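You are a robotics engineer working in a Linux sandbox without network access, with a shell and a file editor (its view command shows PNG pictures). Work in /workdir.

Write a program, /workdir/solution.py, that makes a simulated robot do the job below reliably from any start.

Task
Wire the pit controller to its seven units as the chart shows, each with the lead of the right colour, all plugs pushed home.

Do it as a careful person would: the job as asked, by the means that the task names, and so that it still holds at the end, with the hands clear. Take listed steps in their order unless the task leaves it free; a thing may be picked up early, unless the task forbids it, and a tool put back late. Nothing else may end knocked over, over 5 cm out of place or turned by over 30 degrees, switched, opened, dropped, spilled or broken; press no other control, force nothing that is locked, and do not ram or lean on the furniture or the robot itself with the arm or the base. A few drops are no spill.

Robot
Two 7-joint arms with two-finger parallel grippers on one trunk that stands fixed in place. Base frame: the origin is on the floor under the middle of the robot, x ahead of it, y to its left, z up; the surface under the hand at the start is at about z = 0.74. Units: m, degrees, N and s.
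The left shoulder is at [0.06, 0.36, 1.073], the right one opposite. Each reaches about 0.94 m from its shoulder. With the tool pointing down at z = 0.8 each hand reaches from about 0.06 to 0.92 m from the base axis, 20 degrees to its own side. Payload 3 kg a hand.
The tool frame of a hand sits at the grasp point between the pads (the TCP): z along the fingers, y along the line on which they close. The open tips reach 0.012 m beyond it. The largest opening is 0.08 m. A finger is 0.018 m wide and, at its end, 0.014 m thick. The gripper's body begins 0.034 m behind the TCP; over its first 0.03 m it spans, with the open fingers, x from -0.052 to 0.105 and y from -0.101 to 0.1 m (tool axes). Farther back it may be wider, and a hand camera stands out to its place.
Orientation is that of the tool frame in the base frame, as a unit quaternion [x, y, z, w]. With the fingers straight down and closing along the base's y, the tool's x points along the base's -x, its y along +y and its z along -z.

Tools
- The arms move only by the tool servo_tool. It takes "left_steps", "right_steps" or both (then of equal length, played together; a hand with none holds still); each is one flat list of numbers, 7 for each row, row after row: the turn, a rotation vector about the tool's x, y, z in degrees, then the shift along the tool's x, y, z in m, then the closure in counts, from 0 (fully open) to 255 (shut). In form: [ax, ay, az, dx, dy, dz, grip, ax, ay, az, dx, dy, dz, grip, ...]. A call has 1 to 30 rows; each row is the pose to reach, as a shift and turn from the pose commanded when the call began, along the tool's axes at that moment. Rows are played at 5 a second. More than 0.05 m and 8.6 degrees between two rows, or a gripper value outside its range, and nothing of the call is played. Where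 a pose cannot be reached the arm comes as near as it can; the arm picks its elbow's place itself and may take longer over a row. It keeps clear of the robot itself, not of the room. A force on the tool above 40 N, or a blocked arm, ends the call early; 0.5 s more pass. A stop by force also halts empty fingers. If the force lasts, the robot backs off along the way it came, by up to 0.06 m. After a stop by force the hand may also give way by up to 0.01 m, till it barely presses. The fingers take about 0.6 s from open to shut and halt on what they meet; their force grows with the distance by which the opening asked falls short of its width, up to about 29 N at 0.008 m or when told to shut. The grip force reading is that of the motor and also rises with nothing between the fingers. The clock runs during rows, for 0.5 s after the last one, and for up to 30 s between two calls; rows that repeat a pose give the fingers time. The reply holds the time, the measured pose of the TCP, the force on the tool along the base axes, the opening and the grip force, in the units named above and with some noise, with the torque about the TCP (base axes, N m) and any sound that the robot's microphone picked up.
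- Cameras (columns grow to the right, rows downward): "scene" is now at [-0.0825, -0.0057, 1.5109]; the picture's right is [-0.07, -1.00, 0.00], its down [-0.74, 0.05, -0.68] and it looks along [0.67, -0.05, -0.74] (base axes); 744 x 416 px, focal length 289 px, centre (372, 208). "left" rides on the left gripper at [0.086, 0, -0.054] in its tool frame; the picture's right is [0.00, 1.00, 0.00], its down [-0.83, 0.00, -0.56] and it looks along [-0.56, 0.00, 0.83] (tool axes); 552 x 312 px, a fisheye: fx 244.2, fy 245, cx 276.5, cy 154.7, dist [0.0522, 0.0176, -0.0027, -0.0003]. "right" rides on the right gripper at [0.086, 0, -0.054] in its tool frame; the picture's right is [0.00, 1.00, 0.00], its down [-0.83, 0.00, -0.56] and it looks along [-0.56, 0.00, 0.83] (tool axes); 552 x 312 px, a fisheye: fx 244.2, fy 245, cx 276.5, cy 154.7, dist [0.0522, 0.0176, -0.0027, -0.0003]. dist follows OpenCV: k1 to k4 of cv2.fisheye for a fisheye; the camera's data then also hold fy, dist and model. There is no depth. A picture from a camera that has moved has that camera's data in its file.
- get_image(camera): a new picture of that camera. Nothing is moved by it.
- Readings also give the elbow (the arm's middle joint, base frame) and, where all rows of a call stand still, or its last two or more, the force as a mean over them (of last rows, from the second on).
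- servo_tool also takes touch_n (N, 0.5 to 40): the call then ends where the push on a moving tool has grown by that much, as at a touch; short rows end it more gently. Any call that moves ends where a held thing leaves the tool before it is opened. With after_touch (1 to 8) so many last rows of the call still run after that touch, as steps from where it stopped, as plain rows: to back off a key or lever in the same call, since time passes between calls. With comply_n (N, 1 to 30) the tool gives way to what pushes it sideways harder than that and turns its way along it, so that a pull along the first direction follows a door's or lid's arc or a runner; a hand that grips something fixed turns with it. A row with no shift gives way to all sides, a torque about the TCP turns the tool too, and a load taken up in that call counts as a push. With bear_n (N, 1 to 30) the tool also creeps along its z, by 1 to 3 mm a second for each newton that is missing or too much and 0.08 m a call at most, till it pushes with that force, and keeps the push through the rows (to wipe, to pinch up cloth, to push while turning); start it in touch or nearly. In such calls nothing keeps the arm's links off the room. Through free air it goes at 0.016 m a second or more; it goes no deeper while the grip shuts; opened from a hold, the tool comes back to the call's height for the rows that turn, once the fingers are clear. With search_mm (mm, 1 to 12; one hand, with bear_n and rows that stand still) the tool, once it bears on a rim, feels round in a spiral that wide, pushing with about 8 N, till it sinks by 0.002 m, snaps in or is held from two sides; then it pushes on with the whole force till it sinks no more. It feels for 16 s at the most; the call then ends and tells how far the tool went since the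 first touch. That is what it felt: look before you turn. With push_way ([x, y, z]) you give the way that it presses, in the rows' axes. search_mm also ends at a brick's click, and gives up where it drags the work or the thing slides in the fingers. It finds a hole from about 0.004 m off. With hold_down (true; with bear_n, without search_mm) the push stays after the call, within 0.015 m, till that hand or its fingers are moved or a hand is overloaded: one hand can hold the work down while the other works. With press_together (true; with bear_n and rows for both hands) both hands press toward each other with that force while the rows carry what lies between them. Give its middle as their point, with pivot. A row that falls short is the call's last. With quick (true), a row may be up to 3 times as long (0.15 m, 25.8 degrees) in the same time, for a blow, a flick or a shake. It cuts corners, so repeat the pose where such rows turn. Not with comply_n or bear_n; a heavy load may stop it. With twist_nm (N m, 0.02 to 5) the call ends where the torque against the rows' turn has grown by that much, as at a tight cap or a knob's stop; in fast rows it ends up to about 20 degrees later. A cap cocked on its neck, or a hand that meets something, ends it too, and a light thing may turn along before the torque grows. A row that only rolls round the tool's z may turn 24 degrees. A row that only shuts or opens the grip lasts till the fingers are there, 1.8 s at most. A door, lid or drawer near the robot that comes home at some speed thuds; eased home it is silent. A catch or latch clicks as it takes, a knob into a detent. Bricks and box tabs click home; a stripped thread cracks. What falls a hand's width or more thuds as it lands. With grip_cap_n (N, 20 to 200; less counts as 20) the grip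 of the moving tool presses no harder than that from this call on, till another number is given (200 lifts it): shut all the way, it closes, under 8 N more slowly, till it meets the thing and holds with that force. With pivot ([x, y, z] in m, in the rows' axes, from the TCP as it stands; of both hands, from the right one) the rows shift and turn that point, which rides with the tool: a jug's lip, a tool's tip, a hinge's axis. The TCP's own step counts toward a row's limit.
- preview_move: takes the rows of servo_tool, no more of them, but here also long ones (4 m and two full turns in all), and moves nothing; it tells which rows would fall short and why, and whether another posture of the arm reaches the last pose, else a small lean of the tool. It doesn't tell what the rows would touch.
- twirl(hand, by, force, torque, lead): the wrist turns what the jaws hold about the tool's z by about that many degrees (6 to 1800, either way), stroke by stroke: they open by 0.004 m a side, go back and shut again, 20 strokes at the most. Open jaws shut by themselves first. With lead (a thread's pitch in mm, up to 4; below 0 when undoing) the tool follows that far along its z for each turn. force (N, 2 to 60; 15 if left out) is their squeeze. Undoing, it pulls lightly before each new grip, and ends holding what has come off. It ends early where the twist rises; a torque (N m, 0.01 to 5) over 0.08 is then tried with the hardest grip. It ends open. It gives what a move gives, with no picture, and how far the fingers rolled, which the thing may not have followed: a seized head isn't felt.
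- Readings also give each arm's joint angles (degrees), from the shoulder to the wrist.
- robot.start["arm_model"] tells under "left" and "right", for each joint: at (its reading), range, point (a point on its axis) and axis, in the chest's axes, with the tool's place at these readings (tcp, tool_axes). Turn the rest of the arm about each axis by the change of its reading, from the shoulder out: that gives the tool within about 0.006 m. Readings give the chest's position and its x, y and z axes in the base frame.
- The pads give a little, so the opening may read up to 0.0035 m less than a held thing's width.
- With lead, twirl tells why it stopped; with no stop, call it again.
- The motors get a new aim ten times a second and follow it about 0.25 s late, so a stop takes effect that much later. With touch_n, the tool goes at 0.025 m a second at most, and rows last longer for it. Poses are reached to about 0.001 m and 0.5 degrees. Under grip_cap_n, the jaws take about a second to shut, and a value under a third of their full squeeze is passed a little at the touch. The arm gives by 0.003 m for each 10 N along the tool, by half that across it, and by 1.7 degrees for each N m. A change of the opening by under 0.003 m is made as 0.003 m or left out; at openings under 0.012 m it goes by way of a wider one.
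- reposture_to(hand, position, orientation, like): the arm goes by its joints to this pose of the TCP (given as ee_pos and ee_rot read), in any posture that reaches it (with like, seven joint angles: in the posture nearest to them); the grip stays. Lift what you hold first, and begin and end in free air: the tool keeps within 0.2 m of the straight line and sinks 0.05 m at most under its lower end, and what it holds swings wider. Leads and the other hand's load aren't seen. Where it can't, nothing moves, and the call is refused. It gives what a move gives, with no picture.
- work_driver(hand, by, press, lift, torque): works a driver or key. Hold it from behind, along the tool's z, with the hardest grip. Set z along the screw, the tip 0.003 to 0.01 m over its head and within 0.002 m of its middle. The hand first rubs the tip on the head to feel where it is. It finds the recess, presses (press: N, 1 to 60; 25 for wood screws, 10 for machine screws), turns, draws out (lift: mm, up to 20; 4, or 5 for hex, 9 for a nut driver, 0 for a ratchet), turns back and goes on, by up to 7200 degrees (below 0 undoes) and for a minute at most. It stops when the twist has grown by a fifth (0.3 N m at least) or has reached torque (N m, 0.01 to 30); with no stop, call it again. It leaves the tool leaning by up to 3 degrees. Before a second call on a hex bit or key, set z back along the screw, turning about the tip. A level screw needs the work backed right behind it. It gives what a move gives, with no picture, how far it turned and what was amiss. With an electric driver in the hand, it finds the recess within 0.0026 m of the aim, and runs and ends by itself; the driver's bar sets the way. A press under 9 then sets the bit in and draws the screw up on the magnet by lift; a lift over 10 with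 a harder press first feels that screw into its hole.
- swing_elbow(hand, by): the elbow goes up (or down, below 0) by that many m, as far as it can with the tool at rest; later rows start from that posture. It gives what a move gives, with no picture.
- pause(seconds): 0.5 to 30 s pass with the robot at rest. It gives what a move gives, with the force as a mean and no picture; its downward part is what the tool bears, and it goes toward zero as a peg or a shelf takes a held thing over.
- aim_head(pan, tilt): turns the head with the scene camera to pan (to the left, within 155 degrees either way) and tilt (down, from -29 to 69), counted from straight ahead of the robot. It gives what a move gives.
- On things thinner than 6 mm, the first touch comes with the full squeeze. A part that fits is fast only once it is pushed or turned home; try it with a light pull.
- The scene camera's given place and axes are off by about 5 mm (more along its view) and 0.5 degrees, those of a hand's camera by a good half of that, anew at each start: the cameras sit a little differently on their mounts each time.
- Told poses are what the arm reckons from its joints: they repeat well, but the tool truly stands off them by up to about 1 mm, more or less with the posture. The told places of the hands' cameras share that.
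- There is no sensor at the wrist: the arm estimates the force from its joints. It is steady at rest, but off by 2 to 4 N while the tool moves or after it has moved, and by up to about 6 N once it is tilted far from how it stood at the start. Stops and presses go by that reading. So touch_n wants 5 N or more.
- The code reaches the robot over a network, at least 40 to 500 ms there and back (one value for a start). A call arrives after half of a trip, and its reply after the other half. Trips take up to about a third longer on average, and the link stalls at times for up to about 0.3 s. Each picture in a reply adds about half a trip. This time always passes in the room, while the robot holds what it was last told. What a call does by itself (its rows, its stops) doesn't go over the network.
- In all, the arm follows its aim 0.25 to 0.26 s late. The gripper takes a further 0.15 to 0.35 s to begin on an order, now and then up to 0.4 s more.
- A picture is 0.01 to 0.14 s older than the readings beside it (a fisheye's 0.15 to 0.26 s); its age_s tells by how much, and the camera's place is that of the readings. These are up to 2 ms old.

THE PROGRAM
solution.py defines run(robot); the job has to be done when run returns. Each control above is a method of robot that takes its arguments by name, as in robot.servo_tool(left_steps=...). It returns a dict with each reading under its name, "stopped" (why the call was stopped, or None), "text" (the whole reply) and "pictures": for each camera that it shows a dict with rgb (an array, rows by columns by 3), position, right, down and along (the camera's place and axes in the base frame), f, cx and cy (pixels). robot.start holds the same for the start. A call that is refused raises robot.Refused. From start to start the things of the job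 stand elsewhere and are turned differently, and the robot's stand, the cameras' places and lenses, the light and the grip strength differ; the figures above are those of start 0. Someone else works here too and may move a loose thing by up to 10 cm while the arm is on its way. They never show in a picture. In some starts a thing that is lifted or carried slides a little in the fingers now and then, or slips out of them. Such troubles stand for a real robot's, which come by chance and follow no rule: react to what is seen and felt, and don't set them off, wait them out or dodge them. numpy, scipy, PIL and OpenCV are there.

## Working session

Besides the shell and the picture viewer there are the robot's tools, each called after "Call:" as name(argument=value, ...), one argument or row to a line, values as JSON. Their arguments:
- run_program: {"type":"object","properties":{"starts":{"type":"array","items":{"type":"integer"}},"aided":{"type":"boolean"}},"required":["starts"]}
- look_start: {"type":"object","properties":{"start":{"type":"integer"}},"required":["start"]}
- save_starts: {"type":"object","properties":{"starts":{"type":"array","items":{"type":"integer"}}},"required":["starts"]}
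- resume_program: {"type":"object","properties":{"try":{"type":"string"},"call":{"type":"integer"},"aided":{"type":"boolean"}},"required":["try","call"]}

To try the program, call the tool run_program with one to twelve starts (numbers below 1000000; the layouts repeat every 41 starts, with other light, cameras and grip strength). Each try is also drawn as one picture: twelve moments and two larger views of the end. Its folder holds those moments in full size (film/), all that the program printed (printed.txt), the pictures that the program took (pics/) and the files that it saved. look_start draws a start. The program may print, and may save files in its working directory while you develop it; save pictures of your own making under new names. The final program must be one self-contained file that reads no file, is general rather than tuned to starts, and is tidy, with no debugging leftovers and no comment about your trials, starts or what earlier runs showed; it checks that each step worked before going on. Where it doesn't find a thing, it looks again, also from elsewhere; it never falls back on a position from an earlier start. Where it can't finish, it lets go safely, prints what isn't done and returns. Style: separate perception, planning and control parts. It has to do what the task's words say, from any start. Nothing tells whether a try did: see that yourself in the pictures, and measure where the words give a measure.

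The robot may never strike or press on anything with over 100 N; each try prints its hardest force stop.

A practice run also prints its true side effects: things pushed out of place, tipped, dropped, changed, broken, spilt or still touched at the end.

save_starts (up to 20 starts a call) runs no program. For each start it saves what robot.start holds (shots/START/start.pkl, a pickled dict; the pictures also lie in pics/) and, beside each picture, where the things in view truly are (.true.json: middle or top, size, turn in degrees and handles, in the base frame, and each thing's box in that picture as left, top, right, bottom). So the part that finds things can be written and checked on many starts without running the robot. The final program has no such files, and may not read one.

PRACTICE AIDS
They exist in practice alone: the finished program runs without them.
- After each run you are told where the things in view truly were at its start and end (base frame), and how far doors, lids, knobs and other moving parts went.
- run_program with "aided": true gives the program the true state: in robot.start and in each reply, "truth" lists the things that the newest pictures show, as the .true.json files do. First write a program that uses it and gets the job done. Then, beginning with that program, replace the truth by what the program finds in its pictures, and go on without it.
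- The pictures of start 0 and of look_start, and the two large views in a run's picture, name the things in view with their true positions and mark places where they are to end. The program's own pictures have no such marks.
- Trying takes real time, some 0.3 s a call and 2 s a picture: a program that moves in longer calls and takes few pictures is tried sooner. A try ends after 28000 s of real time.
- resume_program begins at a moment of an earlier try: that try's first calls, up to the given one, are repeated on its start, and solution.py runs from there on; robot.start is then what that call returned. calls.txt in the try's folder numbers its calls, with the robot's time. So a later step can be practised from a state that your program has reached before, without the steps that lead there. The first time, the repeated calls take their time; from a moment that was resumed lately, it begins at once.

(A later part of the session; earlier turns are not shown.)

```bash
cd /workdir && cat src/e_plan.py src/dbg.py
```

```text
# =============================================================================
# Planning: reach and room for the hand
# =============================================================================

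SHOULDER = np.array([0.06, 0.36, 1.073])
CAMERA_IN_TOOL = np.array([0.086, 0.0, -0.054])
STRETCH_RANGE = (0.24, 0.69)        # shoulder to wrist
INSERT_TILT = 30.0                  # keeps the hand off the faces and its camera off the table
CARRY_Z = TABLE_Z + 0.085
TRAVEL_Z = TABLE_Z + 0.15
LANE_OUT = 0.10                     # carried plugs travel this far in front of the faces


def stretch(sign, position, rotation):
    """Distance from the shoulder to the wrist that a pose asks of the arm on that side."""
    axis = rotation.apply(UP)
    flange = position - 0.207 * axis - SHOULDER * (1, sign, 1)
    along = flange @ axis
    return np.hypot(along, np.linalg.norm(flange - along * axis) - 0.088)


def strain(sign, *poses):
    """0 for poses in the middle of an arm's reach, over 1 if one of them is out of it."""
    low, high = STRETCH_RANGE
    return max(abs(2 * (stretch(sign, *pose) - low) / (high - low) - 1) for pose in poses)


def lookout_pose(sign, row, spot, distance):
    """A pose within reach from which the hand camera looks down on a spot most steeply."""
    side, out = row.side(spot), np.clip(row.out(spot), 0.07, 0.27)
    toward_shoulder = np.sign(row.side(SHOULDER * (1, sign, 1)) - side)
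    poses = []
    for shift, tilt in ((0, -10), (0, 0), (0.05, 0), (0.05, 10), (0.1, 10), (0.15, 10), (0.25, 10), (0, -20)):
        rotation = tool_rotation(row.heading, tilt)
        sight = tool_rotation(row.heading, tilt + 27).apply(UP)
        camera = row.point(side + toward_shoulder * shift, out, AXIS_Z) - distance * sight
        poses.append((camera - rotation.apply(CAMERA_IN_TOOL), rotation))
    return min(poses, key=lambda pose: max(strain(sign, pose), 0.9))


def hand_points(opening):
    """Points on the outside of the fingers, the hand and its camera, in the tool frame."""
    def grid(xs, ys, zs):
        return np.array(list(itertools.product(xs, ys, zs)))

    fingers = np.outer((-1, 1), opening / 2 + np.array([0.0, 0.007, 0.014])).ravel()
    return np.vstack([grid((-0.009, 0.009), fingers, (0.0125, 0.0, -0.015)),
                      grid((-0.012, 0.012), (-opening / 2 - 0.026, opening / 2 + 0.026), (-0.02,)),
                      grid((-0.028, 0.0, 0.028), np.linspace(-0.101, 0.101, 15), (-0.034,)),
                      grid((-0.032, 0.032), (-0.101, 0.101), (-0.06, -0.1)),
                      grid((-0.052,), (-0.02, 0.02), (-0.0445, -0.08)),
                      grid((0.075, 0.092, 0.105), (-0.013, 0.013), (-0.05,))])


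def hand_is_free(row, seated_sides, position, rotation, opening):
    """Whether the hand can come down to a pose past the faces, the seated plugs and their stiff cord ends."""
    points = position + rotation.apply(hand_points(opening))
    out = row.out(points)
    top = np.interp(out, (PLUG_OUT, PLUG_OUT + 0.003, PLUG_OUT + 0.04, PLUG_OUT + 0.041),
                    (SOCKET_Z + 0.012, SOCKET_Z + 0.003, SOCKET_Z - 0.008, TABLE_Z))
    low = row.side(points[points[:, 2] < top])
    return out.min() > 0.004 and not any((abs(low - side) < 0.011).any() for side in seated_sides)


# =============================================================================
# Planning: grasps
# =============================================================================

def at_socket(row, colour, side, gap):
    """A plug that points at a socket, with its body `gap` in front of the face."""
    return Plug(colour, row.point(side, gap + BODY_LENGTH / 2), row.heading)


@dataclass
class Grasp:
    """A way to take a plug: `depth` behind its body's front, the tool turned by `turn` against it.

    For a pinch on the cord, `line` is where the plug would lie if the cord ran straight on.
    """

    line: Plug
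    depth: float
    turn: float
    tilt: float
    opening: float
    clearance: float        # of the fingertips over the table
    cost: float = 0.0

    @property
    def rise(self):
        """Height of the TCP over the plug's axis."""
        tilt = np.radians(self.tilt)
        return TABLE_Z + self.clearance + 0.0125 * np.cos(tilt) + 0.009 * np.sin(tilt) - AXIS_Z

    @property
    def reversed(self):
        return abs(self.turn) > 90

    @property
    def slack(self):
        """Length of cord between the fingers and the plug."""
        return max(self.depth - PLUG_OUT, 0.0)

    @property
    def pose(self):
        return self.carrying(self.line)[0], tool_rotation(self.line.heading + self.turn, self.tilt)

    def carrying(self, place):
        """The pose that brings the held plug, squared up by the fingers, to a place."""
        return (place.point(BODY_LENGTH / 2 - self.depth) + self.rise * UP,
                tool_rotation(place.heading + 180 * self.reversed, self.tilt))

    def held_at(self, position, rotation):
        """Where the held plug is, as seen from above, at this pose of the hand."""
        across = rotation.apply((0, 1, 0))
        heading = wrap(np.degrees(np.arctan2(-across[0], across[1])) + 180 * self.reversed)
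        centre = position + (self.depth - BODY_LENGTH / 2) * direction(heading)
        return Plug(self.line.colour, np.r_[centre[:2], AXIS_Z], heading, 0.7)


def crowding(table, layers, grasp):
    """How much the fingers and the camera of a grasp would come down on other things."""
    position, _ = grasp.pose
    frame = Plug("", np.r_[position[:2], AXIS_Z], grasp.line.heading + grasp.turn)
    reach = grasp.opening / 2 + 0.015
    fingers = frame.point(*np.meshgrid(np.arange(-0.010, 0.0101 + grasp.tilt / 6000, 0.002),
                                       np.arange(-reach, reach, 0.002)))
    things, bodies, across = (4 * table.read(layer, fingers).sum() for layer in layers)
    cost = things / (400 if grasp.clearance > 2 * CORD_RADIUS else 60) + bodies / 20 + across / 50
    if grasp.tilt > 25:
        camera = frame.point(*np.meshgrid(np.arange(-0.116, -0.096, 0.002), np.arange(-0.014, 0.0141, 0.002)))
        cost += 4 * table.read(layers[1], camera).sum() / 150
    return cost


def rank_grasps(table, plug, seated_sides, grasps, failed):
    """The grasps that have room, the cheapest first; those like a `failed` one come late."""
    layers = table.surroundings(plug)
    grasps = [grasp for grasp in grasps if hand_is_free(table.row, seated_sides, *grasp.pose, grasp.opening)]
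    for grasp in grasps:
        grasp.cost += crowding(table, layers, grasp)
        grasp.cost += sum(0.8 + 0.5 * (abs(grasp.turn - other.turn) < 5) + 0.5 * min(other.cost, 2) for other in failed
                          if np.linalg.norm((grasp.pose[0] - other.pose[0])[:2]) < 0.012)
    return sorted(grasps, key=lambda grasp: grasp.cost)


def inserting_grasps(plug, side):
    """Grasps by the rear of the body, which leave room to push the plug home at this socket."""
    depths = (0.026, 0.028) if abs(side) < CONTROLLER_WIDTH / 2 else (0.026, 0.028, 0.023, 0.020)
    jaws = [(0, 0.030, 0.0), (0, 0.023, 0.25)]
    jaws += [(way * turn, 0.030 + turn / 2500, turn / 30) for turn in (10, 20) for way in (-1, 1)]
    return [Grasp(plug, depth, turn, INSERT_TILT, opening, clearance, cost + extra + 50 * abs(depth - 0.026))
            for depth in depths for turn, opening, cost in jaws for clearance, extra in ((0.002, 0.0), (0.0045, 0.2))]


def seated_grasp(row, colour, side, width):
    """The grasp on a plug that sits in a socket."""
    return Grasp(at_socket(row, colour, side, 0.0), BODY_LENGTH + 0.002, 0, INSERT_TILT, max(width + 0.008, 0.023), 0.003)


def shifting_grasps(plug, cord):
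    """Grasps that are good enough to move the plug: on its body, its boot or its cord.

    Where another lead lies across the cord, a pinch behind the crossing draws the plug out from under it.
    """
    holds = [(depth, plug) for depth in (0.006, 0.013, 0.020, 0.026, 0.034)] + list(cord.lines(plug.colour))
    grasps = []
    for (depth, line), turn, (tilt, flip) in itertools.product(
            holds, (0, -15, 15, -30, 30, -45, 45), ((INSERT_TILT, 0), (0, 0), (0, 180))):
        on_cord = depth > PLUG_OUT
        heading = wrap(line.heading + turn + flip)
        if abs(heading) > (45 if tilt else 110) or (on_cord and tilt):
            continue
        cost = (0.5 * (depth > BODY_LENGTH) + 0.5 * on_cord + 7 * abs(depth - 0.015) + abs(turn) / 40
                + abs(heading) / 200 + 0.3 * (flip > 0) + 0.2 * (tilt > 0) + 1.5 * (depth < cord.covered_at < 0.09))
        opening = (0.026 if on_cord else 0.028) + abs(turn) / 2500
        grasps.append(Grasp(line, depth, turn + flip, tilt, opening, 0.001 if on_cord else 0.0045, cost))
    return grasps


# =============================================================================
# Planning: which plug goes where, and when
# =============================================================================

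IN_THE_WAY = 0.025          # a plug this near to where a wired cord will lie is set aside,
WELL_CLEAR = 0.05           # to a place this far from it
EASY_SPAN = 0.32            # a lead that is spread wider pulls its loose plug askew


@dataclass
class Bench:
    """What is known of the work: the row, each lead's two sockets, and where its plugs are."""

    row: Row
    sockets: dict = field(default_factory=dict)     # colour -> sides of its two sockets
    names: dict = field(default_factory=dict)       # side -> what to call that socket
    loose: dict = field(default_factory=dict)       # colour -> loose plugs as last seen
    seated: dict = field(default_factory=dict)      # side -> width of the plug that sits there
    jammed: set = field(default_factory=set)        # sides where that plug is stuck short of home

    def open_sockets(self, colour):
        return [side for side in self.sockets[colour] if side not in self.seated]

    def note(self, table, colour, afresh=False):
        """Take over what a map shows of a lead; plugs outside the map are remembered, unless it was moved as a whole."""
        seen = table.plugs(colour)
        unseen = [plug for plug in self.loose.get(colour, ()) if not (afresh or table.shows(plug.centre))
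                  and all(np.linalg.norm(plug.centre - other.centre) > 0.03 for other in seen)]
        ranked = sorted(seen + unseen, key=lambda plug: -plug.score + 0.15 * (plug in unseen))
        self.loose[colour] = ranked[:len(self.open_sockets(colour))]

    def forget(self, plug):
        self.loose[plug.colour] = [other for other in self.loose[plug.colour] if other is not plug]

    def moved(self, plug, place):
        self.forget(plug)
        self.loose[plug.colour].append(place)

    def other_end(self, plug):
        """Where the other plug of the same lead is; the plug's own place if that isn't known."""
        ends = [self.row.point(side, BODY_LENGTH / 2) for side in self.sockets[plug.colour] if side in self.seated]
        ends += [other.centre for other in self.loose[plug.colour] if other is not plug]
        return ends[0] if ends else plug.centre

    def depth(self, colour):
        """How far out from the faces a lead will lie once it is wired."""
        return PLUG_OUT + 0.45 * np.sqrt(max(CORD_LENGTH ** 2 - np.ptp(self.sockets[colour]) ** 2, 0.0))

    def clearance(self, colour, point):
        """Distance of a point from the area that a lead will take once it is wired; negative inside."""
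        low, high = sorted(self.sockets[colour])
        middle, depth = (low + high) / 2, self.depth(colour)
        area = np.float32([(low, -1), (low, 0.075), (middle - 0.035, depth),
                           (middle + 0.035, depth), (high, 0.075), (high, -1)])
        return -cv2.pointPolygonTest(area, (float(self.row.side(point)), float(self.row.out(point))), True)


def wiring_order(bench, colours):
    """The order of the leads in which the fewest plugs have to be set aside, least far, or passed over."""
    covered, passed = {}, {}
    for wired, waiting in itertools.permutations(colours, 2):
        way = [*bench.sockets[wired], *(bench.row.side(plug.centre) for plug in bench.loose[wired])]
        plugs, trouble = bench.loose[waiting], 1 + 40 * max(bench.depth(wired) - 0.19, 0)
        covered[wired, waiting] = [(trouble, plug) for plug in plugs if bench.clearance(wired, plug.centre) < IN_THE_WAY]
        passed[wired, waiting] = sum(min(way) < bench.row.side(plug.centre) < max(way) for plug in plugs)

    def effort(order):
        pairs, set_aside = list(itertools.combinations(order, 2)), {}
        for trouble, plug in itertools.chain(*(covered[pair] for pair in pairs)):
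            set_aside[plug] = max(trouble, set_aside.get(plug, 0))
        return sum(set_aside.values()) + 0.3 * sum(passed[pair] for pair in pairs)

    return list(min(itertools.permutations(colours), key=effort))


@dataclass
class Step:
    """A plug to move: into `socket` if there is one, else (or if that can't be) toward `goal`."""

    plug: Plug
    goal: np.ndarray
    socket: float = None
    keep_clear_of: tuple = ()       # leads that will be wired before this one
    landing: np.ndarray = None      # where the other plug is to come down if the whole lead is lifted


def next_step(bench, colour):
    """The next move of a lead. Its ends never pass each other, as that would curl the cord."""
    row, sockets = bench.row, sorted(bench.open_sockets(colour))
    plugs = sorted(bench.loose[colour], key=lambda plug: row.side(plug.centre))

    def plug_in(plug, socket):
        return Step(plug, row.point(np.mean([socket, row.side(plug.centre)]), 0.14, AXIS_Z), socket)

    if len(plugs) == 1:
        return plug_in(plugs[0], min(sockets, key=lambda side: abs(side - row.side(plugs[0].centre))))

    def spread(way):
        """How wide the lead is drawn if its left (1) or right (-1) plug goes in first."""
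        socket, other = sockets[way > 0], plugs[way < 0]
        room = way * (socket - row.side(other.centre))
        return np.linalg.norm(other.centre - row.point(socket, BODY_LENGTH / 2)) + (room < 0.04) + (room < 0)

    way = min((-1, 1), key=spread)
    plug, other = plugs[way > 0], plugs[way < 0]
    if spread(way) < EASY_SPAN:
        return plug_in(plug, sockets[way > 0])
    ahead, behind = row.side(plug.centre), row.side(other.centre)
    if way * (ahead - behind) > 0.17:
        moved, side = other, ahead - way * 0.06
    else:
        moved, side = plug, behind + way * np.clip(way * (sockets[way < 0] - behind) + 0.1, 0.15, 0.28)
    return Step(moved, row.point(side, np.clip(row.out(moved.centre), 0.13, 0.21), AXIS_Z))


def lifting_step(bench, colour, turn):
    """The step that lifts a whole lead by one plug and lays it before its sockets; the plugs take turns."""
    row, middle = bench.row, np.mean(bench.sockets[colour])
    plugs = sorted(bench.loose[colour], key=lambda plug: row.side(plug.centre))
    half_span = 0.13 if turn % 2 else -0.13
    return Step(plugs[turn % len(plugs)], row.point(middle + half_span, 0.11, AXIS_Z),
                landing=row.point(middle - half_span, 0.10, AXIS_Z))


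def table_places(row, colour):
    for side, out in itertools.product(np.arange(-0.55, 0.551, 0.0125), np.arange(0.09, 0.28, 0.015)):
        yield Plug(colour, row.point(side, out, AXIS_Z), row.heading)


def landing_spot(table, step):
    """Bare table, near the spot that a step asks for, where a hanging plug may be set down."""
    free = table.bare + table.shares[step.plug.colour]
    footprint = np.meshgrid(np.arange(-0.06, 0.04, 0.004), np.arange(-0.04, 0.0401, 0.002))
    places = [place for place in table_places(table.row, "") if np.linalg.norm(place.centre - step.landing) < 0.13]
    return min(places, key=lambda place: 5 * np.linalg.norm(place.centre - step.landing)
               - 15 * table.read(free, place.point(*footprint)).mean()).centre


def free_places(bench, table, step):
    """Places on bare table, with their costs, where the plug of a step may be laid; the best first."""
    row, plug, lifted = bench.row, step.plug, step.landing is not None
    other_end = step.landing if lifted else bench.other_end(plug)
    own_side = row.side(step.goal if lifted else plug.centre) if step.socket is None else step.socket
    way = np.sign(own_side - row.side(other_end))
    reach = 0.33 if lifted else max(0.33, np.linalg.norm(plug.centre - other_end))
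    own = np.linalg.norm(np.indices(table.bare.shape).T - table.pixels(plug.centre)[::-1], axis=-1).T < 45
    taken = 1 - table.bare - np.where(own | lifted, table.shares[plug.colour],
                                      0.9 * (table.shares[plug.colour] - table.bodies[plug.colour]))
    footprint = np.meshgrid(np.arange(-0.034, 0.038, 0.004), np.arange(-0.032, 0.0321, 0.002))
    places = []
    for place in table_places(row, plug.colour):
        side, out = row.side(place.centre), row.out(place.centre)
        detour = np.hypot(2 * (side - row.side(step.goal)), out - row.out(step.goal))
        if (detour > 0.6 or np.linalg.norm(place.centre - other_end) > reach
                or (way and way * (side - row.side(other_end)) < (0.15 if lifted else 0.04))):
            continue
        cost = 5 * detour + 15 * max(0.99 - table.read(1 - taken, place.point(*footprint)).mean(), 0)
        if step.keep_clear_of:
            # Straight outward, and not so far past the other plug that the cord would buckle.
            cost += 30 * max(WELL_CLEAR - min(bench.clearance(colour, place.centre) for colour in step.keep_clear_of), 0)
            cost += 40 * max(out - row.out(other_end) - 0.13, 0) + 40 * max(abs(side - own_side) - 0.04, 0)
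        places.append((cost, place))
    return sorted(places, key=lambda pair: pair[0])


# =============================================================================
# Planning: the way of a carried plug
# =============================================================================

HANGING_LENGTH = CORD_LENGTH + PLUG_OUT + PIN_LENGTH


def low_route(row, grasp, place, other_end):
    """Poses that draw a plug back and take it over the other leads till it is before or above a place.

    The way is as high as its length makes worthwhile and the cord to `other_end` allows. A plug
    that dangles from the fingers is brought a little too far, so that lowering it draws it straight.
    """
    (start, rotation), (end, end_rotation) = grasp.pose, grasp.carrying(place)
    height = max(CARRY_Z, TABLE_Z + 0.9 * grasp.slack)
    back = (0.02 + 0.4 * grasp.slack) * (abs(wrap(grasp.line.heading - row.heading)) < 70)
    drawn = start - back * direction(grasp.line.heading) + (0.012 + 0.4 * grasp.slack) * UP
    end = end + 0.3 * grasp.slack * direction(place.heading)
    first, last = (row.point(row.side(point), max(row.out(point), 0.07), height) for point in (drawn, end))
    turn = (end_rotation * rotation.inv()).as_rotvec()
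    poses = [(drawn, rotation), (first, rotation)]
    for part in (0.2, 0.5, 0.8):
        point = first + part * (last - first)
        allowed = TABLE_Z + np.sqrt(max((0.32 - grasp.slack) ** 2 - np.sum((point - other_end)[:2] ** 2), 0.0))
        lift = np.clip(min(allowed - height, np.linalg.norm(last - first) - 0.08), 0.0, 0.12)
        upright = Rotation.from_euler("Y", grasp.tilt * lift / 0.16, degrees=True)
        poses.append((row.point(row.side(point), max(row.out(point), LANE_OUT), height + lift),
                      Rotation.from_rotvec(turn * min(2 * part, 1)) * rotation * upright))
    return poses + [(last, end_rotation)]


def hanging_route(row, grasp, place, landing):
    """Poses that lift a lead by one end till it hangs free, set its other plug down and lay the cord in a bow."""
    start, side, end = row.side(grasp.pose[0]), row.side(landing), row.side(place.centre)
    out, length = row.out(landing) - BODY_LENGTH / 2 - PIN_LENGTH, HANGING_LENGTH - grasp.slack
    bow = min(out + 0.19, TABLE_DEPTH - 0.05)
    way = [(start, 0.15, 0.2, 20), (start, 0.17, length + 0.09, 50), (side, out + 0.02, length + 0.09, 50),
           (side, out, length, 50), (side, out + 0.03, length - 0.04, 50),
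           (side + 0.15 * (end - side), bow - 0.04, length - 0.12, 50),
           (side + 0.7 * (end - side), bow, 0.2, 20), (end, row.out(place.centre) + 0.03, 0.07, grasp.tilt)]
    return [low_route(row, grasp, place, landing)[0],
            *((row.point(side, out, TABLE_Z + height), tool_rotation(row.heading, tilt)) for side, out, height, tilt in way)]


def route(bench, step, grasp, place):
    if step.landing is None:
        return low_route(bench.row, grasp, place, bench.other_end(step.plug))
    return hanging_route(bench.row, grasp, place, step.landing)


import pickle as _pickle, time as _time, functools as _ft, traceback as _tb
_TR=open('trace.txt','w')
def _fmt(v):
    if isinstance(v,Plug): return f'{v.colour}(s{_ROW[0].side(v.centre):.3f} o{_ROW[0].out(v.centre):.3f} h{v.heading:.0f} q{v.score:.2f})' if _ROW else 'plug'
    if isinstance(v,Grasp): return f'G(d{v.depth*1000:.0f} turn{v.turn:.0f} tilt{v.tilt:.0f} w{v.opening*1000:.0f} z{v.clearance*1000:.0f} c{v.cost:.2f})'
    if isinstance(v,Cord): return '.'
    if isinstance(v,Step): return f'{_fmt(v.plug)}>'+(f'S{v.socket:.3f}' if v.socket is not None else 'LIFT' if v.landing is not None else 'aside' if v.keep_clear_of else _fmt(v.goal))
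    if isinstance(v,Arm): return v.name
    if isinstance(v,Plan): return f'{_fmt(v.step)} {v.arm.name} {_fmt(v.grasp)} {_fmt(v.place)}'
    if isinstance(v,(TableMap,Waypoint,Rotation,View,Bench)) or callable(v): return '.'
    if isinstance(v,np.ndarray) and v.shape==(3,) and _ROW: return f'[s{_ROW[0].side(v):.3f} o{_ROW[0].out(v):.3f} z{v[2]:.3f}]'
    if isinstance(v,np.ndarray): return '.'
    if isinstance(v,list) and v and isinstance(v[0],Grasp): return f'failed{len(v)}'
    if isinstance(v,(list,tuple)): return '('+' '.join(_fmt(x) for x in v[:7] if _fmt(x)!='.')+')'
    if isinstance(v,(float,np.floating)): return f'{v:.4f}'
    return str(v)[:60]
_ROW=[]
def _trace(owner,name):
    f=getattr(owner,name) if owner else globals()[name]
    @_ft.wraps(f)
    def g(*a,**k):
        n=len(REC.log)
        if owner is Wirer and not _ROW: _ROW.append(a[0].row)
        r=f(*a,**k)
        arm=next((x.arm if isinstance(x,Plan) else x for x in a if isinstance(x,(Arm,Plan))),None)
        ex=f' | w{arm.width*1000:.1f} {_fmt(arm.position)} {arm.sounds[-30:]} {str(arm.stopped)[:50] if arm.stopped else ""}' if arm else ''
        print(f'{n}-{len(REC.log)-1} t{REC.t:.0f} {name}',' '.join(_fmt(x) for x in a[1 if owner else 0:] if _fmt(x)!='.'),'->',_fmt(r),ex,file=_TR,flush=True)
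        return r
    if owner: setattr(owner,name,g)
    else: globals()[name]=g
for _n in [n for n in vars(Wirer) if not n.startswith('__') and n not in ('_call_up','_arms_for','_arms_for_step','_resting_place','_handy_places','_first_in_reach','_look_down','_look_over','_search','_leave_seated','_let_go','_take_along','_gap','_plan_move')]: _trace(Wirer,_n)
for _n in ('wiring_order','survey'): _trace(None,_n)
class _Recorder:
    def __init__(self, robot):
        self._r=robot; self.start=robot.start; self.Refused=robot.Refused; self.log=[('start',{},robot.start)]; self.t=0
    def __getattr__(self,name):
        f=getattr(self._r,name)
        def call(**kw):
            try: r=f(**kw)
            except Exception as e:
                print('REFUSED',name,e,file=_TR,flush=True); raise
            self.t=r.get('time_s',self.t); self.log.append((name,kw,r)); return r
        return call
_run=run
def run(robot):
    global REC
    REC=rec=_Recorder(robot)
    try: _run(rec)
    finally:
        _pickle.dump(rec.log,open('log.pkl','wb'))
        if _ROW: _pickle.dump(((_ROW[0].x,_ROW[0].y,_ROW[0].heading),{a.name:a.mount for a in _ARMS}),open('cal.pkl','wb'))
_ARMS=[]
_ai=Arm.__init__
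def _ai2(self,*a): _ai(self,*a); _ARMS.append(self)
Arm.__init__=_ai2
```

```bash
cd /workdir && cat src/b_row.py src/c_chart.py
```

```text
# =============================================================================
# Perception: the row of sockets
# =============================================================================

def grey(image):
    return image.mean(axis=-1).astype(np.float32)


def port_sides():
    return (3 - np.arange(len(PORTS))) * SOCKET_PITCH


def controller_pattern(step):
    """The lower part of the controller's face with the table before it, and its heights."""
    half = CONTROLLER_WIDTH / 2
    sides = np.arange(half + 0.04, -half - 0.04, -step)
    heights = np.arange(SOCKET_Z + 0.032, TABLE_Z - 0.02, -step)
    side, z = np.meshgrid(sides, heights)
    pattern = np.where((abs(side) < half) & (z > TABLE_Z), 0.0, 1.0)
    for port in port_sides():
        pattern[np.hypot(side - port, z - SOCKET_Z) < DISC_RADIUS] = 0.8
        pattern[(abs(side - port) < 0.008) & (z > SOCKET_Z + 0.013)] = 0.6
    return cv2.GaussianBlur(pattern.astype(np.float32), (0, 0), 1.0), sides, heights


def locate_controller(view, near=None, step=0.002):
    """Rough place of the row, and how well the controller's face matches there (0 to 1)."""
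    pattern, sides, heights = controller_pattern(step)
    if near is None:
        xs, ys = np.arange(0.45, 1.0, step), np.arange(0.7, -0.7, -step)
    else:
        xs, ys = near.x + np.arange(-0.03, 0.03, step), near.y + np.arange(0.21, -0.21, -step)
    y, z = np.meshgrid(ys, heights)
    best = (None, -1.0)
    for x in xs:
        strip = grey(view.sample(np.stack([np.full_like(y, x), y, z], axis=-1)))
        match = cv2.matchTemplate(strip, pattern, cv2.TM_CCOEFF_NORMED)[0]
        if match.max() > best[1]:
            best = (Row(x, ys[match.argmax()] - sides[0]), match.max())
    return best


def disc_match(view, row, sides, heights):
    """Likeness of the face plane to a light socket disc (dark ones are negative), on a grid."""
    step = abs(sides[1] - sides[0])
    pad = int(round((DISC_RADIUS + 0.003) / step))
    offsets = np.arange(-pad, pad + 1) * step
    radius = np.hypot(*np.meshgrid(offsets, offsets))
    disc = (0.5 + 0.5 * np.tanh((DISC_RADIUS - radius) / 0.001)).astype(np.float32)
    ring = ((radius > 0.0055) & (radius < DISC_RADIUS + 0.003)).astype(np.float32)
    side, z = np.meshgrid(sides[0] + np.arange(-pad, len(sides) + pad) * step,
                          heights[0] + np.arange(-pad, len(heights) + pad) * step)
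    points = row.point(side, 0.0, z)
    match = cv2.matchTemplate(grey(view.sample(points)), disc, cv2.TM_CCOEFF_NORMED, mask=ring)
    whole = cv2.erode(view.sees(points).astype(np.uint8), np.ones(disc.shape, np.uint8))
    return np.where(np.isfinite(match) & (whole[pad:-pad, pad:-pad] > 0), match, 0.0)


def find_unit_sockets(views, row):
    """Offsets along the row of the dark discs on either side of the controller, left first."""
    sides = np.arange(-0.6, 0.6, 0.001)
    heights = SOCKET_Z + np.arange(-0.008, 0.0081, 0.001)
    found = []
    for view in views:
        match = (-disc_match(view, row, sides, heights)).max(axis=0)
        match[abs(sides) < CONTROLLER_WIDTH / 2 + 0.015] = 0
        while match.max() > 0.85:
            side = sides[match.argmax()]
            found.append((np.linalg.norm(row.point(side) - view.origin), side))
            match[abs(sides - side) < 0.03] = 0
    units = []
    for _, side in sorted(found):
        if all(abs(side - other) > 0.03 for other in units):
            units.append(side)
    return np.array(sorted(units, reverse=True))


def measure_disc(view, row, side, reach):
    """Pixel of the middle of the socket disc within `reach` of its expected place, or None."""
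    to_camera = view.origin - row.point(side)
    distance = np.linalg.norm(to_camera)
    if distance > 0.36 or -to_camera @ row.inward < 0.5 * distance:
        return None
    offsets = np.arange(-reach, reach + 1e-6, 0.0005)
    match = disc_match(view, row, side + offsets, SOCKET_Z + offsets)
    if abs(side) > CONTROLLER_WIDTH / 2:
        match = -match
    i, j = np.unravel_index(match.argmax(), match.shape)
    if match[i, j] < 0.88 or not (0 < i < len(offsets) - 1 and 0 < j < len(offsets) - 1):
        return None

    def peak(a, b, c):
        return 0.0005 * 0.5 * (a - c) / min(a - 2 * b + c, -1e-9)

    return view.project(row.point(side + offsets[j] + peak(*match[i, j - 1:j + 2]), 0.0,
                                  SOCKET_Z + offsets[i] + peak(*match[i - 1:i + 2, j])))


def fit_row(views, row, unit_sides):
    """Fit the row, its units' sockets and the mounts of the hand cameras to all pictures.

    `views` holds a list of pictures for each hand. Returns the row, the units' offsets,
    the mounts, and the pixel errors of each hand.
    """
    hands = list(views)
    spread = np.r_[np.full(3, np.radians(0.35)), np.full(3, 0.0025)]

    def unpack(v):
        mounts = {hand: v[4 + 6 * i:10 + 6 * i] * spread for i, hand in enumerate(hands)}
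        for hand in hands:
            for view in views[hand]:
                view.set_mount(mounts[hand])
        return Row(*v[:3]), np.r_[port_sides(), v[4 + 6 * len(hands):]], mounts

    def pixel_errors(v, sightings):
        fitted, sides, _ = unpack(v)
        sockets = fitted.point(sides, 0.0, SOCKET_Z + v[3] * 0.0006)
        return {hand: np.concatenate([(view.project(sockets[k]) - pixels).ravel()
                                      for view, k, pixels in sightings[hand]] or [np.zeros(0)])
                for hand in hands}

    def residuals(v, sightings):
        errors = np.concatenate(list(pixel_errors(v, sightings).values())) / 0.5
        return np.r_[errors / (1 + (errors / 3) ** 2) ** 0.25, v[3:4 + 6 * len(hands)], v[2] / 3]

    v = np.r_[row.x, row.y, row.heading, 0.0, np.zeros(6 * len(hands)), unit_sides]
    for reach in (0.012, 0.004):
        row, sides, _ = unpack(v)
        sightings = {hand: [] for hand in hands}
        for hand in hands:
            for view in views[hand]:
                pixels = [measure_disc(view, row, side, reach) for side in sides]
                seen = [k for k, pixel in enumerate(pixels) if pixel is not None]
                if seen:
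                    sightings[hand].append((view, seen, np.array([pixels[k] for k in seen])))
        v = least_squares(residuals, v, args=(sightings,), x_scale="jac").x
    row, sides, mounts = unpack(v)
    return row, sides[len(PORTS):], mounts, pixel_errors(v, sightings)


# =============================================================================
# Perception: colours and the chart
# =============================================================================

TINTS = {"red": (3.0, 0.65), "yellow": (48.0, 0.74), "green": (134.0, 0.46),    # hue, saturation
         "blue": (218.0, 0.65), "purple": (276.0, 0.44)}
COLOURS = (*TINTS, "black", "white")

CHART_LINE_PITCH = 0.0332
CHART_TILE = (0.040, 0.026)         # the dark tile that bears a port's letter
CHART_BAR = (0.028, 0.180)          # the colour bar and the unit's name,
CHART_NAME = (0.190, 0.343)         # as distances from the middle of the tile


def ramp(values, zero, one):
    return np.clip((values - zero) / (one - zero), 0.0, 1.0)


def colour_shares(relative):
    """Share (0 to 1) of each lead colour in pixels given relative to a neutral ground."""
    hue, saturation, _ = cv2.split(cv2.cvtColor(relative.astype(np.float32), cv2.COLOR_RGB2HSV))
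    level = grey(relative)
    tinted = ramp(np.ptp(relative, axis=-1), 0.06, 0.14)
    shares = {name: tinted * ramp(saturation / full, 0.3, 0.7) * ramp(abs(wrap(hue - centre)), 34.0, 22.0)
              for name, (centre, full) in TINTS.items()}
    neutral = 1 - tinted * ramp(saturation, 0.12, 0.25)
    shares["black"] = neutral * ramp(level, 0.72, 0.55)
    shares["white"] = neutral * ramp(level, 1.17, 1.33)
    return shares


def locate_chart(view, row, step=0.002):
    """Side, height and distance (`out`) of the first letter tile of the chart, or None."""
    side, drop = np.meshgrid(np.arange(-0.045, 0.02, step),
                             np.arange(-0.02, len(PORTS) * CHART_LINE_PITCH - 0.012, step))
    pattern = np.ones(side.shape, np.float32)
    for line in range(len(PORTS)):
        across, down = abs(side), abs(drop - line * CHART_LINE_PITCH)
        pattern[(across < CHART_TILE[0] / 2) & (down < CHART_TILE[1] / 2)] = 0.0
        pattern[(across < 0.008) & (down < 0.008)] = 0.45
    pattern = cv2.GaussianBlur(pattern, (0, 0), 0.8)
    sides, heights = np.arange(0.4, -0.3, -step), np.arange(1.25, 0.8, -step)
    grid_side, grid_z = np.meshgrid(sides, heights)
    best, tile = 0.7, None
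    for out in np.arange(-0.10, -0.26, -0.005):
        image = grey(view.sample(row.point(grid_side, out, grid_z)))
        _, score, _, (j, i) = cv2.minMaxLoc(cv2.matchTemplate(image, pattern, cv2.TM_CCOEFF_NORMED))
        if score > best:
            best, tile = score, (sides[j] + side[0, 0], heights[i] + drop[0, 0], out)
    return tile


def face_patch(view, row, sides, heights, out, step):
    """An upright patch parallel to the faces, between two sides and two heights."""
    side, z = np.meshgrid(np.arange(*sides, -step), np.arange(*heights, -step))
    return view.sample(row.point(side, out, z))


def split_words(patch):
    """Cut a line of dark print into its words, each with a small margin."""
    ink = ramp(patch, np.percentile(patch, 80), np.percentile(patch, 3))
    rows = np.flatnonzero(ink.mean(axis=1) > 0.4 * ink.mean(axis=1).max())
    columns = np.flatnonzero(ink[rows].max(axis=0) > 0.5)
    words = np.split(columns, np.flatnonzero(np.diff(columns) > 0.33 * len(rows)) + 1)
    return [(patch[max(rows[0] - 2, 0):rows[-1] + 3, max(word[0] - 2, 0):word[-1] + 3], len(rows))
            for word in words if len(word) > len(rows)]


def word_match(word, height, label):
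    """Best likeness of a word, at any size of print, to a part of a unit's label."""
    best = 0.0
    for scale in np.geomspace(13, 30, 24) / height:
        resized = cv2.resize(word, None, fx=scale, fy=scale, interpolation=cv2.INTER_LINEAR)
        if resized.shape[0] < label.shape[0] and resized.shape[1] < label.shape[1]:
            best = max(best, cv2.matchTemplate(label, resized, cv2.TM_CCOEFF_NORMED).max())
    return best


def unit_label(views, row, side):
    """The print above a unit's socket, from the picture that faces it best."""
    def slant(view):
        way = row.point(side) - view.origin
        return np.linalg.norm(way) ** 2 / (way @ row.inward) ** 1.5

    corners = row.point(side + np.array([-0.04, 0.04]), 0.0, UNIT_TOP)
    view = min(views, key=lambda v: slant(v) + (not v.sees(corners).all()))
    patch = face_patch(view, row, (side + 0.042, side - 0.042), (UNIT_TOP + 0.004, SOCKET_Z + 0.008),
                       0.0, 0.0005)
    return cv2.GaussianBlur(grey(patch), (0, 0), 1.0)


def read_chart(view, row, labels):
    """For each port, the colour of its lead and the index of its unit's label; or None."""
    tile = locate_chart(view, row)
    if tile is None:
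        return None
    side, top, out = tile
    colour_fit = np.zeros((len(PORTS), len(COLOURS)))
    name_fit = np.zeros((len(PORTS), len(labels)))
    for line in range(len(PORTS)):
        z = top - line * CHART_LINE_PITCH
        name = face_patch(view, row, side - np.array(CHART_NAME), (z + 0.014, z - 0.014), out, 0.0005)
        bar = face_patch(view, row, side - np.array(CHART_BAR), (z + 0.005, z - 0.005), out, 0.001)
        paper = np.percentile(name.reshape(-1, 3), 80, axis=0)
        shares = colour_shares(np.median(bar, axis=(0, 1), keepdims=True) / (0.72 * paper))
        colour_fit[line] = [shares[colour].item() for colour in COLOURS]
        words = split_words(grey(name))
        if words:
            name_fit[line] = [np.mean([word_match(*word, label) for word in words]) for label in labels]
    lines, colours = linear_sum_assignment(-colour_fit)
    _, units = linear_sum_assignment(-name_fit)
    if colour_fit[lines, colours].min() < 0.3 or name_fit[lines, units].min() < 0.6:
        return None
    return [(COLOURS[colour], unit) for colour, unit in zip(colours, units)]
```

```bash
cd /workdir && cat src/d_plugs.py; cat build.sh trs.sh tr.sh ed.py; ls runs
```

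```text
# =============================================================================
# Perception: leads on the table
# =============================================================================

@dataclass(eq=False)
class Plug:
    """A loose plug: the middle of its body and the heading of its pin."""

    colour: str
    centre: np.ndarray
    heading: float
    score: float = 1.0

    def point(self, ahead=0.0, left=0.0):
        ahead, left = (np.asarray(v, float)[..., None] for v in (ahead, left))
        return self.centre + ahead * direction(self.heading) + left * direction(self.heading + 90)


@dataclass
class Cord:
    """The stretch of cord behind a plug, as points in even steps from the boot on."""

    STEP = 0.004
    points: np.ndarray
    covered_at: float       # how far behind the plug's front another lead first lies on it

    def lines(self, colour):
        """Depths along the cord, each with the plug that would lie straight ahead of that point."""
        for index in range(2, len(self.points) - 2, 3):
            depth, ahead = PLUG_OUT + index * self.STEP, self.points[index - 2] - self.points[index + 2]
            heading = np.degrees(np.arctan2(ahead[1], ahead[0]))
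            centre = self.points[index] + (depth - BODY_LENGTH / 2) * direction(heading)
            yield depth, Plug(colour, np.r_[centre[:2], AXIS_Z], heading)


def box_corners(half_length, half_width):
    return np.array(list(itertools.product((-half_length, half_length), *[(-half_width, half_width)] * 2)))


def relative_to_ground(rgb, valid):
    """A picture of the table divided by the colour and the local brightness of its bare top."""
    cast = np.median(rgb[::4, ::4][valid[::4, ::4]], axis=0) if valid[::4, ::4].any() else np.ones(3)
    balanced = cv2.GaussianBlur(rgb, (0, 0), 0.6) / np.maximum(cast, 1.0).astype(np.float32)
    small = balanced[::3, ::3]
    plain = valid[::3, ::3] & (np.ptp(small, axis=-1) < 0.2 * grey(small))
    no_vote = 255 * (np.indices(plain.shape).sum(axis=0) % 2)
    level = cv2.medianBlur(np.where(plain, np.clip(128 * grey(small), 0, 255), no_vote).astype(np.uint8), 27)
    level = cv2.resize(cv2.blur(level.astype(np.float32), (5, 5)), valid.shape[::-1]) / 128
    return balanced / np.maximum(level, 0.1)[..., None]


class TableMap:
    """A hand camera's picture redrawn from straight above, split into the leads' colours."""

    STEP = 0.001
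    HALF_WIDTH = 0.58

    def __init__(self, view, row, seated_sides=()):
        self.view, self.row = view, row
        side, out = np.meshgrid(np.arange(self.HALF_WIDTH, -self.HALF_WIDTH, -self.STEP),
                                np.arange(0.0, TABLE_DEPTH, self.STEP))
        points = row.point(side, out, AXIS_Z)
        rays = points - view.origin
        self.range = np.linalg.norm(rays, axis=-1)
        ground_out = row.out(view.origin + rays * (view.origin[2] - TABLE_Z) / (view.origin[2] - AXIS_Z))
        self.valid = (view.sees(points) & (ground_out > 0.003) & (ground_out < TABLE_DEPTH - 0.006)
                      & (rays @ view.axes[1] < FINGER_FREE_SLOPE * (rays @ view.axes[2]))
                      & (-rays[..., 2] > 0.5 * self.range))
        for seated in seated_sides:
            corners = box_corners(0.021, 0.011)
            self.valid &= self._outline(row.point(seated + corners[:, 1], 0.02 + corners[:, 0],
                                                  SOCKET_Z + corners[:, 2]), self.valid.shape) == 0
        self.rgb = view.sample(points)
        self.relative = relative_to_ground(self.rgb, self.valid)
        self.shares = {colour: (share * self.valid).astype(np.float32)
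                       for colour, share in colour_shares(self.relative).items()}
        self.bare = (self.valid * np.clip(1 - sum(self.shares.values()), 0, 1)).astype(np.float32)
        disc = cv2.getStructuringElement(cv2.MORPH_ELLIPSE, (13, 13))
        self.bodies = {colour: cv2.morphologyEx(share, cv2.MORPH_OPEN, disc)
                       for colour, share in self.shares.items()}

    def pixels(self, points):
        """Column and row in the map at which the camera shows these points."""
        rays = np.asarray(points) - self.view.origin
        flat = self.view.origin + rays * (AXIS_Z - self.view.origin[2]) / rays[..., 2:]
        return np.stack([self.HALF_WIDTH - self.row.side(flat), self.row.out(flat)], axis=-1) / self.STEP

    def place(self, column, line):
        return self.row.point(self.HALF_WIDTH - column * self.STEP, line * self.STEP, AXIS_Z)

    def read(self, image, points):
        """Values of a map image at points; nothing outside the map."""
        return map_coordinates(image, np.moveaxis(self.pixels(points)[..., ::-1], -1, 0), order=1)

    def shows(self, spot):
        """Whether a plug at this spot would be wholly in the map."""
        around = Plug("", spot, self.row.heading).point(*np.meshgrid((-0.025, 0.012), (-0.02, 0.02)))
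        return self.read(self.valid.astype(np.float32), around).min() > 0.5

    def _outline(self, points, shape, corner=(0, 0)):
        hull = cv2.convexHull(np.round((self.pixels(points) - corner) * 16).astype(np.int32))
        return cv2.fillConvexPoly(np.zeros(shape, np.uint8), hull, 255, cv2.LINE_AA, shift=4)

    def _box(self, plug, front, back, half_width, shape, corner=(0, 0), top_only=False):
        """Mask of a square bar along the plug's axis as the camera would show it."""
        bar = box_corners((front - back) / 2, half_width) + ((front + back) / 2, 0, 0)
        heights = abs(bar[:, 2:]) if top_only else bar[:, 2:]
        return self._outline(plug.point(bar[:, 0], bar[:, 1]) + heights * UP, shape, corner) / np.float32(255)

    def _templates(self, plug, radius):
        """Weights on a plug's body and boot (a white one stands out only on top), and on the gaps beside the boot."""
        window = dict(shape=(2 * radius + 1,) * 2, corner=np.round(self.pixels(plug.centre)) - radius)
        half, top_only = BODY_LENGTH / 2 - 0.0005, plug.colour == "white"
        mask = np.maximum(self._box(plug, half, -half, BODY_WIDTH / 2 - 0.0005, top_only=top_only, **window),
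                          self._box(plug, -half, -half - BOOT_LENGTH - 0.002, 0.003, top_only=top_only, **window))
        gaps = self._box(plug, -half, -half - BOOT_LENGTH, 0.009, **window) * (1 - cv2.dilate(mask, np.ones((7, 7))))
        return cv2.GaussianBlur(mask, (0, 0), 1.3) / mask.sum(), gaps / gaps.sum()

    def _cord_trail(self, plug):
        """How well a cord of the plug's colour leads away behind it (0 to 1)."""
        length = np.arange(0.02, 0.06, 0.002)
        slope, bend = np.meshgrid(np.linspace(-0.5, 0.5, 17), np.linspace(-20, 20, 13))
        angle = slope[..., None] + bend[..., None] * np.arange(0.0, 0.06, 0.002)
        back, left = (0.002 * np.cumsum(f(angle), axis=-1)[..., -len(length):] for f in (np.cos, np.sin))
        trail = plug.point(-BODY_LENGTH / 2 - BOOT_LENGTH - back, left) - 0.004 * UP
        return np.minimum(1.5 * self.read(self.shares[plug.colour], trail), 1).mean(axis=-1).max()

    def _fit(self, colour, evidence, column, line, radius=44, play=10):
        """The plug that best covers the patch of its colour at this pixel and has a cord behind it."""
        windows = [cv2.getRectSubPix(image, (2 * (radius + play) + 1,) * 2, (float(column), float(line)))
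                   for image in (evidence, -0.6 * self.bodies[colour])]

        def attempt(heading):
            templates = self._templates(Plug(colour, self.place(column, line), heading), radius)
            match = sum(cv2.matchTemplate(*pair, cv2.TM_CCORR) for pair in zip(windows, templates))
            places = np.indices(match.shape)
            at_peak = np.linalg.norm(places.T - np.unravel_index(match.argmax(), match.shape), axis=-1).T < 5
            near_best = np.maximum(match - (match.max() - 0.02), 0) * at_peak
            down, right = (places * near_best).sum(axis=(1, 2)) / near_best.sum() - play
            return Plug(colour, self.place(column + right, line + down), heading, match.max())

        def refine(heading):
            fits = [attempt(heading + turn) for turn in range(-18, 19, 3)]
            scores = np.array([fit.score for fit in fits])
            weights = np.maximum(scores - (scores.max() - 0.015), 0)
            return attempt(wrap(np.average([fit.heading for fit in fits], weights=weights)))

        def merit(fit):
            return fit.score + 0.5 * self._cord_trail(fit)

        rough = [attempt(heading) for heading in range(-180, 180, 15)]
        snug, corded = (max(rough, key=key).heading for key in (lambda fit: fit.score, merit))
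        return max(map(refine, {snug, wrap(snug + 180), corded}), key=merit)

    def plugs(self, colour):
        """The loose plugs of a colour that the picture shows, the clearest first."""
        hidden = self.valid - self.bare - self.shares[colour]
        other_bodies = sum(self.bodies[other] for other in COLOURS if other != colour)
        evidence = (self.shares[colour] - self.bare + 0.3 * hidden - 1.3 * other_bodies).astype(np.float32)
        blobs = cv2.GaussianBlur(self.shares[colour], (0, 0), 5.0)
        blobs[cv2.blur(self.shares[colour], (51, 51)) > 0.55] = 0
        found = []
        for _ in range(5):
            _, strength, _, (column, line) = cv2.minMaxLoc(blobs)
            if strength < 0.4:
                break
            plug = self._fit(colour, evidence, column, line)
            cv2.circle(blobs, (column, line), 14, 0, -1)
            if plug.score > 0.35:
                found.append(plug)
                body = self._box(plug, 0.017, -0.022, 0.008, blobs.shape) > 0
                blobs[body], evidence[body] = 0, -1
        return sorted(found, key=lambda plug: -plug.score)

    def cord(self, plug, steps=40, kept=120):
        """Follow a plug's cord along its colour, and under other leads, as far as it shows."""
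        own = np.minimum(1.5 * self.shares[plug.colour], 1)
        others = self.valid - self.bare - self.shares[plug.colour]
        evidence = own + 0.3 * others - 0.3
        turns = np.array([-16, -9, -4, 0, 4, 9, 16])
        ways = (plug.point(BODY_LENGTH / 2 - PLUG_OUT) - 0.004 * UP)[None, None]
        headings, sums = np.array([plug.heading + 180.0]), np.zeros((1, 1))
        for _ in range(steps):
            way, turn = np.indices((len(ways), len(turns))).reshape(2, -1)
            headings = headings[way] + turns[turn]
            tips = ways[way, -1] + Cord.STEP * direction(headings)
            gains = sums[way, -1] + self.read(evidence, tips) - 0.001 * turns[turn] ** 2
            best = np.argsort(-gains)[:kept]
            headings = headings[best]
            ways = np.concatenate([ways[way[best]], tips[best, None]], axis=1)
            sums = np.column_stack([sums[way[best]], gains[best]])
        points = ways[0, :sums[0].argmax() + 1]
        covered = np.flatnonzero((self.read(others, points) > 0.6) & (self.read(own, points) < 0.4))
        return Cord(points, PLUG_OUT + Cord.STEP * covered.min() if len(covered) else np.inf)

    def touches_others(self, colour):
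        """Whether a lead touches or crosses another one. Pins, shadows and the dark rims of cords don't count."""
        def widened(share):
            return cv2.dilate((share > 0.2).astype(np.uint8), np.ones((7, 7)))

        def strands(name):
            rims = widened(sum(self.shares[tint] for tint in TINTS)) * (name == "black")
            _, labels, boxes, _ = cv2.connectedComponentsWithStats(widened(self.shares[name] - rims))
            return (labels > 0) & (np.hypot(boxes[:, 2], boxes[:, 3]) * self.STEP > 0.07)[labels]

        own = strands(colour)
        return any((own & strands(other)).any() for other in COLOURS if other != colour)

    def is_propped(self, plug):
        """Whether another lead passes beneath a plug, which then doesn't lie level."""
        others = sum(self.shares[colour] for colour in COLOURS if colour != plug.colour)
        along = np.arange(-BODY_LENGTH / 2 - BOOT_LENGTH, BODY_LENGTH / 2 + 0.02, 0.001)
        flanks = (plug.point(*np.meshgrid(along, way * np.arange(0.011, 0.019, 0.001))) for way in (-1, 1))
        return all(self.read(others, flank).max(axis=1).min() > 0.5 for flank in flanks)

    def surroundings(self, plug):
        """What else lies on the table round a plug and its cord: (any thing, other plugs, cords across them)."""
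        shape, half = self.valid.shape, BODY_LENGTH / 2
        body = self._box(plug, half + 0.003, -half - 0.003, BODY_WIDTH / 2 + 0.003, shape) > 0
        pin = self._box(plug, half + PIN_LENGTH + 0.003, half, 0.007, shape) > 0
        line = np.vstack([plug.point(half + PIN_LENGTH), self.cord(plug).points])
        line = np.round(self.pixels(line)).astype(np.int32)
        axis, own = (cv2.polylines(np.zeros(shape, np.uint8), [line], False, 1, width) for width in (6, 16))
        things = np.zeros(shape, np.float32)
        for colour, share in self.shares.items():
            if colour == plug.colour:
                share = share * ~body * (1 - own)
            if colour in ("black", "white"):
                share = cv2.morphologyEx(share * ~pin, cv2.MORPH_OPEN, np.ones((3, 3)))
            things += share
        things = (things > 0.5).astype(np.uint8)
        bodies = cv2.dilate((sum(self.bodies.values()) > 0.5) * things, np.ones((5, 5)))
        near_crossing = cv2.distanceTransform(1 - things * axis, cv2.DIST_L2, 3) < 22
        return [layer.astype(np.float32) for layer in (things, bodies, things * near_crossing)]


def held_colour(view, points, table):
    """Colour of the plug at these points, judged against the bare table at the points `table`."""
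    ground = np.median(view.sample(table).reshape(-1, 3), axis=0)
    relative = np.median(view.sample(points), axis=(0, 1), keepdims=True) / np.maximum(ground, 1.0)
    level = grey(relative).item()
    shares = colour_shares(relative / max(level, 0.05))
    tint = max(TINTS, key=lambda colour: shares[colour].item())
    if shares[tint].item() > 0.5:
        return tint
    return "black" if level < 0.4 else "white"


#!/bin/bash
cd /workdir
cat src/[a-g]_*.py > solution.py
[ "$1" = final ] || cat src/dbg.py >> solution.py
python3 -m py_compile solution.py && wc -l solution.py
#!/bin/bash
# only the irregular operations
./tr.sh $1 | grep -v -E "^(\[[0-9]+ ok\] )?[0-9]+ [a-z]+\([^)]*\)>(aside|\[[^]]*\]) shif [lr] d(6|13|20|26) [^!]*to \S+ \S+$" | sed -E 's/ z\.747\]/]/; s/ q\.[0-9]+\)/)/; s/ z[0-9] c/ c/' | cut -c1-170 | head -${2:-30}
#!/bin/bash
# tr.sh RUN [all]: short trace, one line per operation
python3 - "$@" <<'P'
import sys,re
L=open(f'/workdir/runs/{sys.argv[1]}/trace.txt').read().split('\n'); cur=''; out=[]; order=''
def sh(s): return re.sub(r'(?<![0-9])0\.([0-9])',r'.\1',s).replace('turn0 ','').replace('tilt30 ','').replace('tilt0','V').replace('stopped in row','STOP')
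for l in L:
    m=re.match(r'(\d+)-(\d+) t(\d+) (\w+) (.*?)-> (.*)',l)
    if not m:
        if l: out.append((1,l[:150]))
        continue
    a,b,t,n,args,res=m.groups(); r=res.split('|')[0].strip(); ex=res.split('|')[1] if '|' in res else ''
    ex=re.sub(r'stopped in row.*','STOP',ex).replace('snap','').strip()
    if n=='wiring_order':
        if not order.endswith(r[1:]): out.append((1,r))
        order=r
    elif n=='_find':
        if cur: out.append((1,cur))
        cur=f'{a} {r.strip("()")}' if r!='None' else f'{a} {args} notfound'; bad=r=='None'
    elif n=='_close_at' and r=='None': cur+=f' close!{ex}'; bad=1
    elif n=='_close_at' and not (12.5<float(ex.split()[0][1:])<15.5): cur+=' '+ex.split()[0]
    elif n=='_unplug': out.append((1,f'{a} UNPLUG {args}{cur}')); cur=''
    elif n in('_carry','_holds','_insert','_draw_out') and r=='False': cur+=f' {n}!{ex}'; bad=1
    elif n=='_plan_shift' and r=='None': cur+=' noplan'; bad=1
    elif n in('_plug_in','_shift'):
        g=re.search(r'G\((.*?)\)',args)[1]; g=re.sub(r' w\d+','',g)
        cur+=f' {n[1:5]} {re.search("left|right",args)[0][0]} {g}'+(' to '+re.findall(r'\((s\S+ o\S+)',args)[-1] if n=='_shift' else '')+('' if r=='True' else ' FAIL')
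        out.append((bad or r!='True' or n=='_shift',cur)); cur=''
    elif n=='press_home':
        if cur.strip(): out.append((1,f'{a} press {args}{cur}'))
        cur=''
    elif n=='wire' and r=='False': out.append((1,cur+f' == {args} failed')); cur=''
ok=0
for bad,s in out:
    if bad or len(sys.argv)>2: print((f'[{ok} ok] ' if ok else '')+sh(s)); ok=0
    else: ok+=1
print(f'[{ok} ok]')
P
def sub(path,old,new,cnt=1):
    s=open(path).read(); assert s.count(old)>=1,(path,old[:70]); open(path,'w').write(s.replace(old,new,cnt))
def between(path,a,b,new):
    s=open(path).read(); i=s.index(a); j=s.index(b,i+1) if b else len(s); open(path,'w').write(s[:i]+new+s[j:])
A,B,C,D,E,F,G=['src/'+n for n in ('a_common.py','b_row.py','c_chart.py','d_plugs.py','e_plan.py','f_arm.py','g_job.py')]
002_start1
004_start0
005_start0
006_start0
007_start0
008_start0
009_start0
009_start14
009_start21
009_start26
009_start29
009_start5
009_start9
010_start0
010_start26
010_start5
011_start14
011_start26
011_start5
011_start9
012_start44
012_start46
012_start50
012_start55
012_start59
012_start67
012_start77
012_start78
013_start77
014_start55
015_start55
016_start77
017_start118
017_start91
017_start96
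```

```bash
cd /workdir && cat calls.py | head -30; python3 calls.py 017_start118 "range(1,40)" 2>&1 | cut -c1-230 | head -50
```

```text
import pickle,numpy as np,sys
from scipy.spatial.transform import Rotation as R
d=sys.argv[1]; log=pickle.load(open(f'runs/{d}/log.pkl','rb')); (x,y,h),_=pickle.load(open(f'runs/{d}/cal.pkl','rb'))
for i in eval(sys.argv[2]):
    n,kw,r=log[i]
    if n!='servo_tool': print(i,n,r['text'][:150] if n=='preview_move' else ''); continue
    a='left' if 'left_steps' in kw else 'right'; st=np.reshape(kw[a+'_steps'],(-1,7)); p=r[a+'_ee_pos']
    e=R.from_quat(r[a+'_ee_rot']).as_euler('ZYX',degrees=True); z=R.from_quat(r[a+'_ee_rot']).apply([0,0,1])
    print(i,a[0],f"t{r['time_s']:.0f} n{len(st)} g{st[-1,6]:.0f}",*[f'{k[:5]}' for k in kw if 'steps' not in k],f"s{p[1]-y:.4f} o{x-p[0]:.4f} z{p[2]:.4f} w{r[a+'_gripper_width']*1000:.1f} gf{r[a+'_grip_force']} F{r[a+'_force']}",r.get('heard',''),(r['stopped'] or '').split('):')[-1][:60],*[v for k,v in r.items() if 'went' in k])
Traceback (most recent call last):
  File "/workdir/calls.py", line 3, in <module>
    d=sys.argv[1]; log=pickle.load(open(f'runs/{d}/log.pkl','rb')); (x,y,h),_=pickle.load(open(f'runs/{d}/cal.pkl','rb'))
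                                                                                          ~~~~^^^^^^^^^^^^^^^^^^^^^^^^^^
FileNotFoundError: [Errno 2] No such file or directory: 'runs/017_start118/cal.pkl'
```

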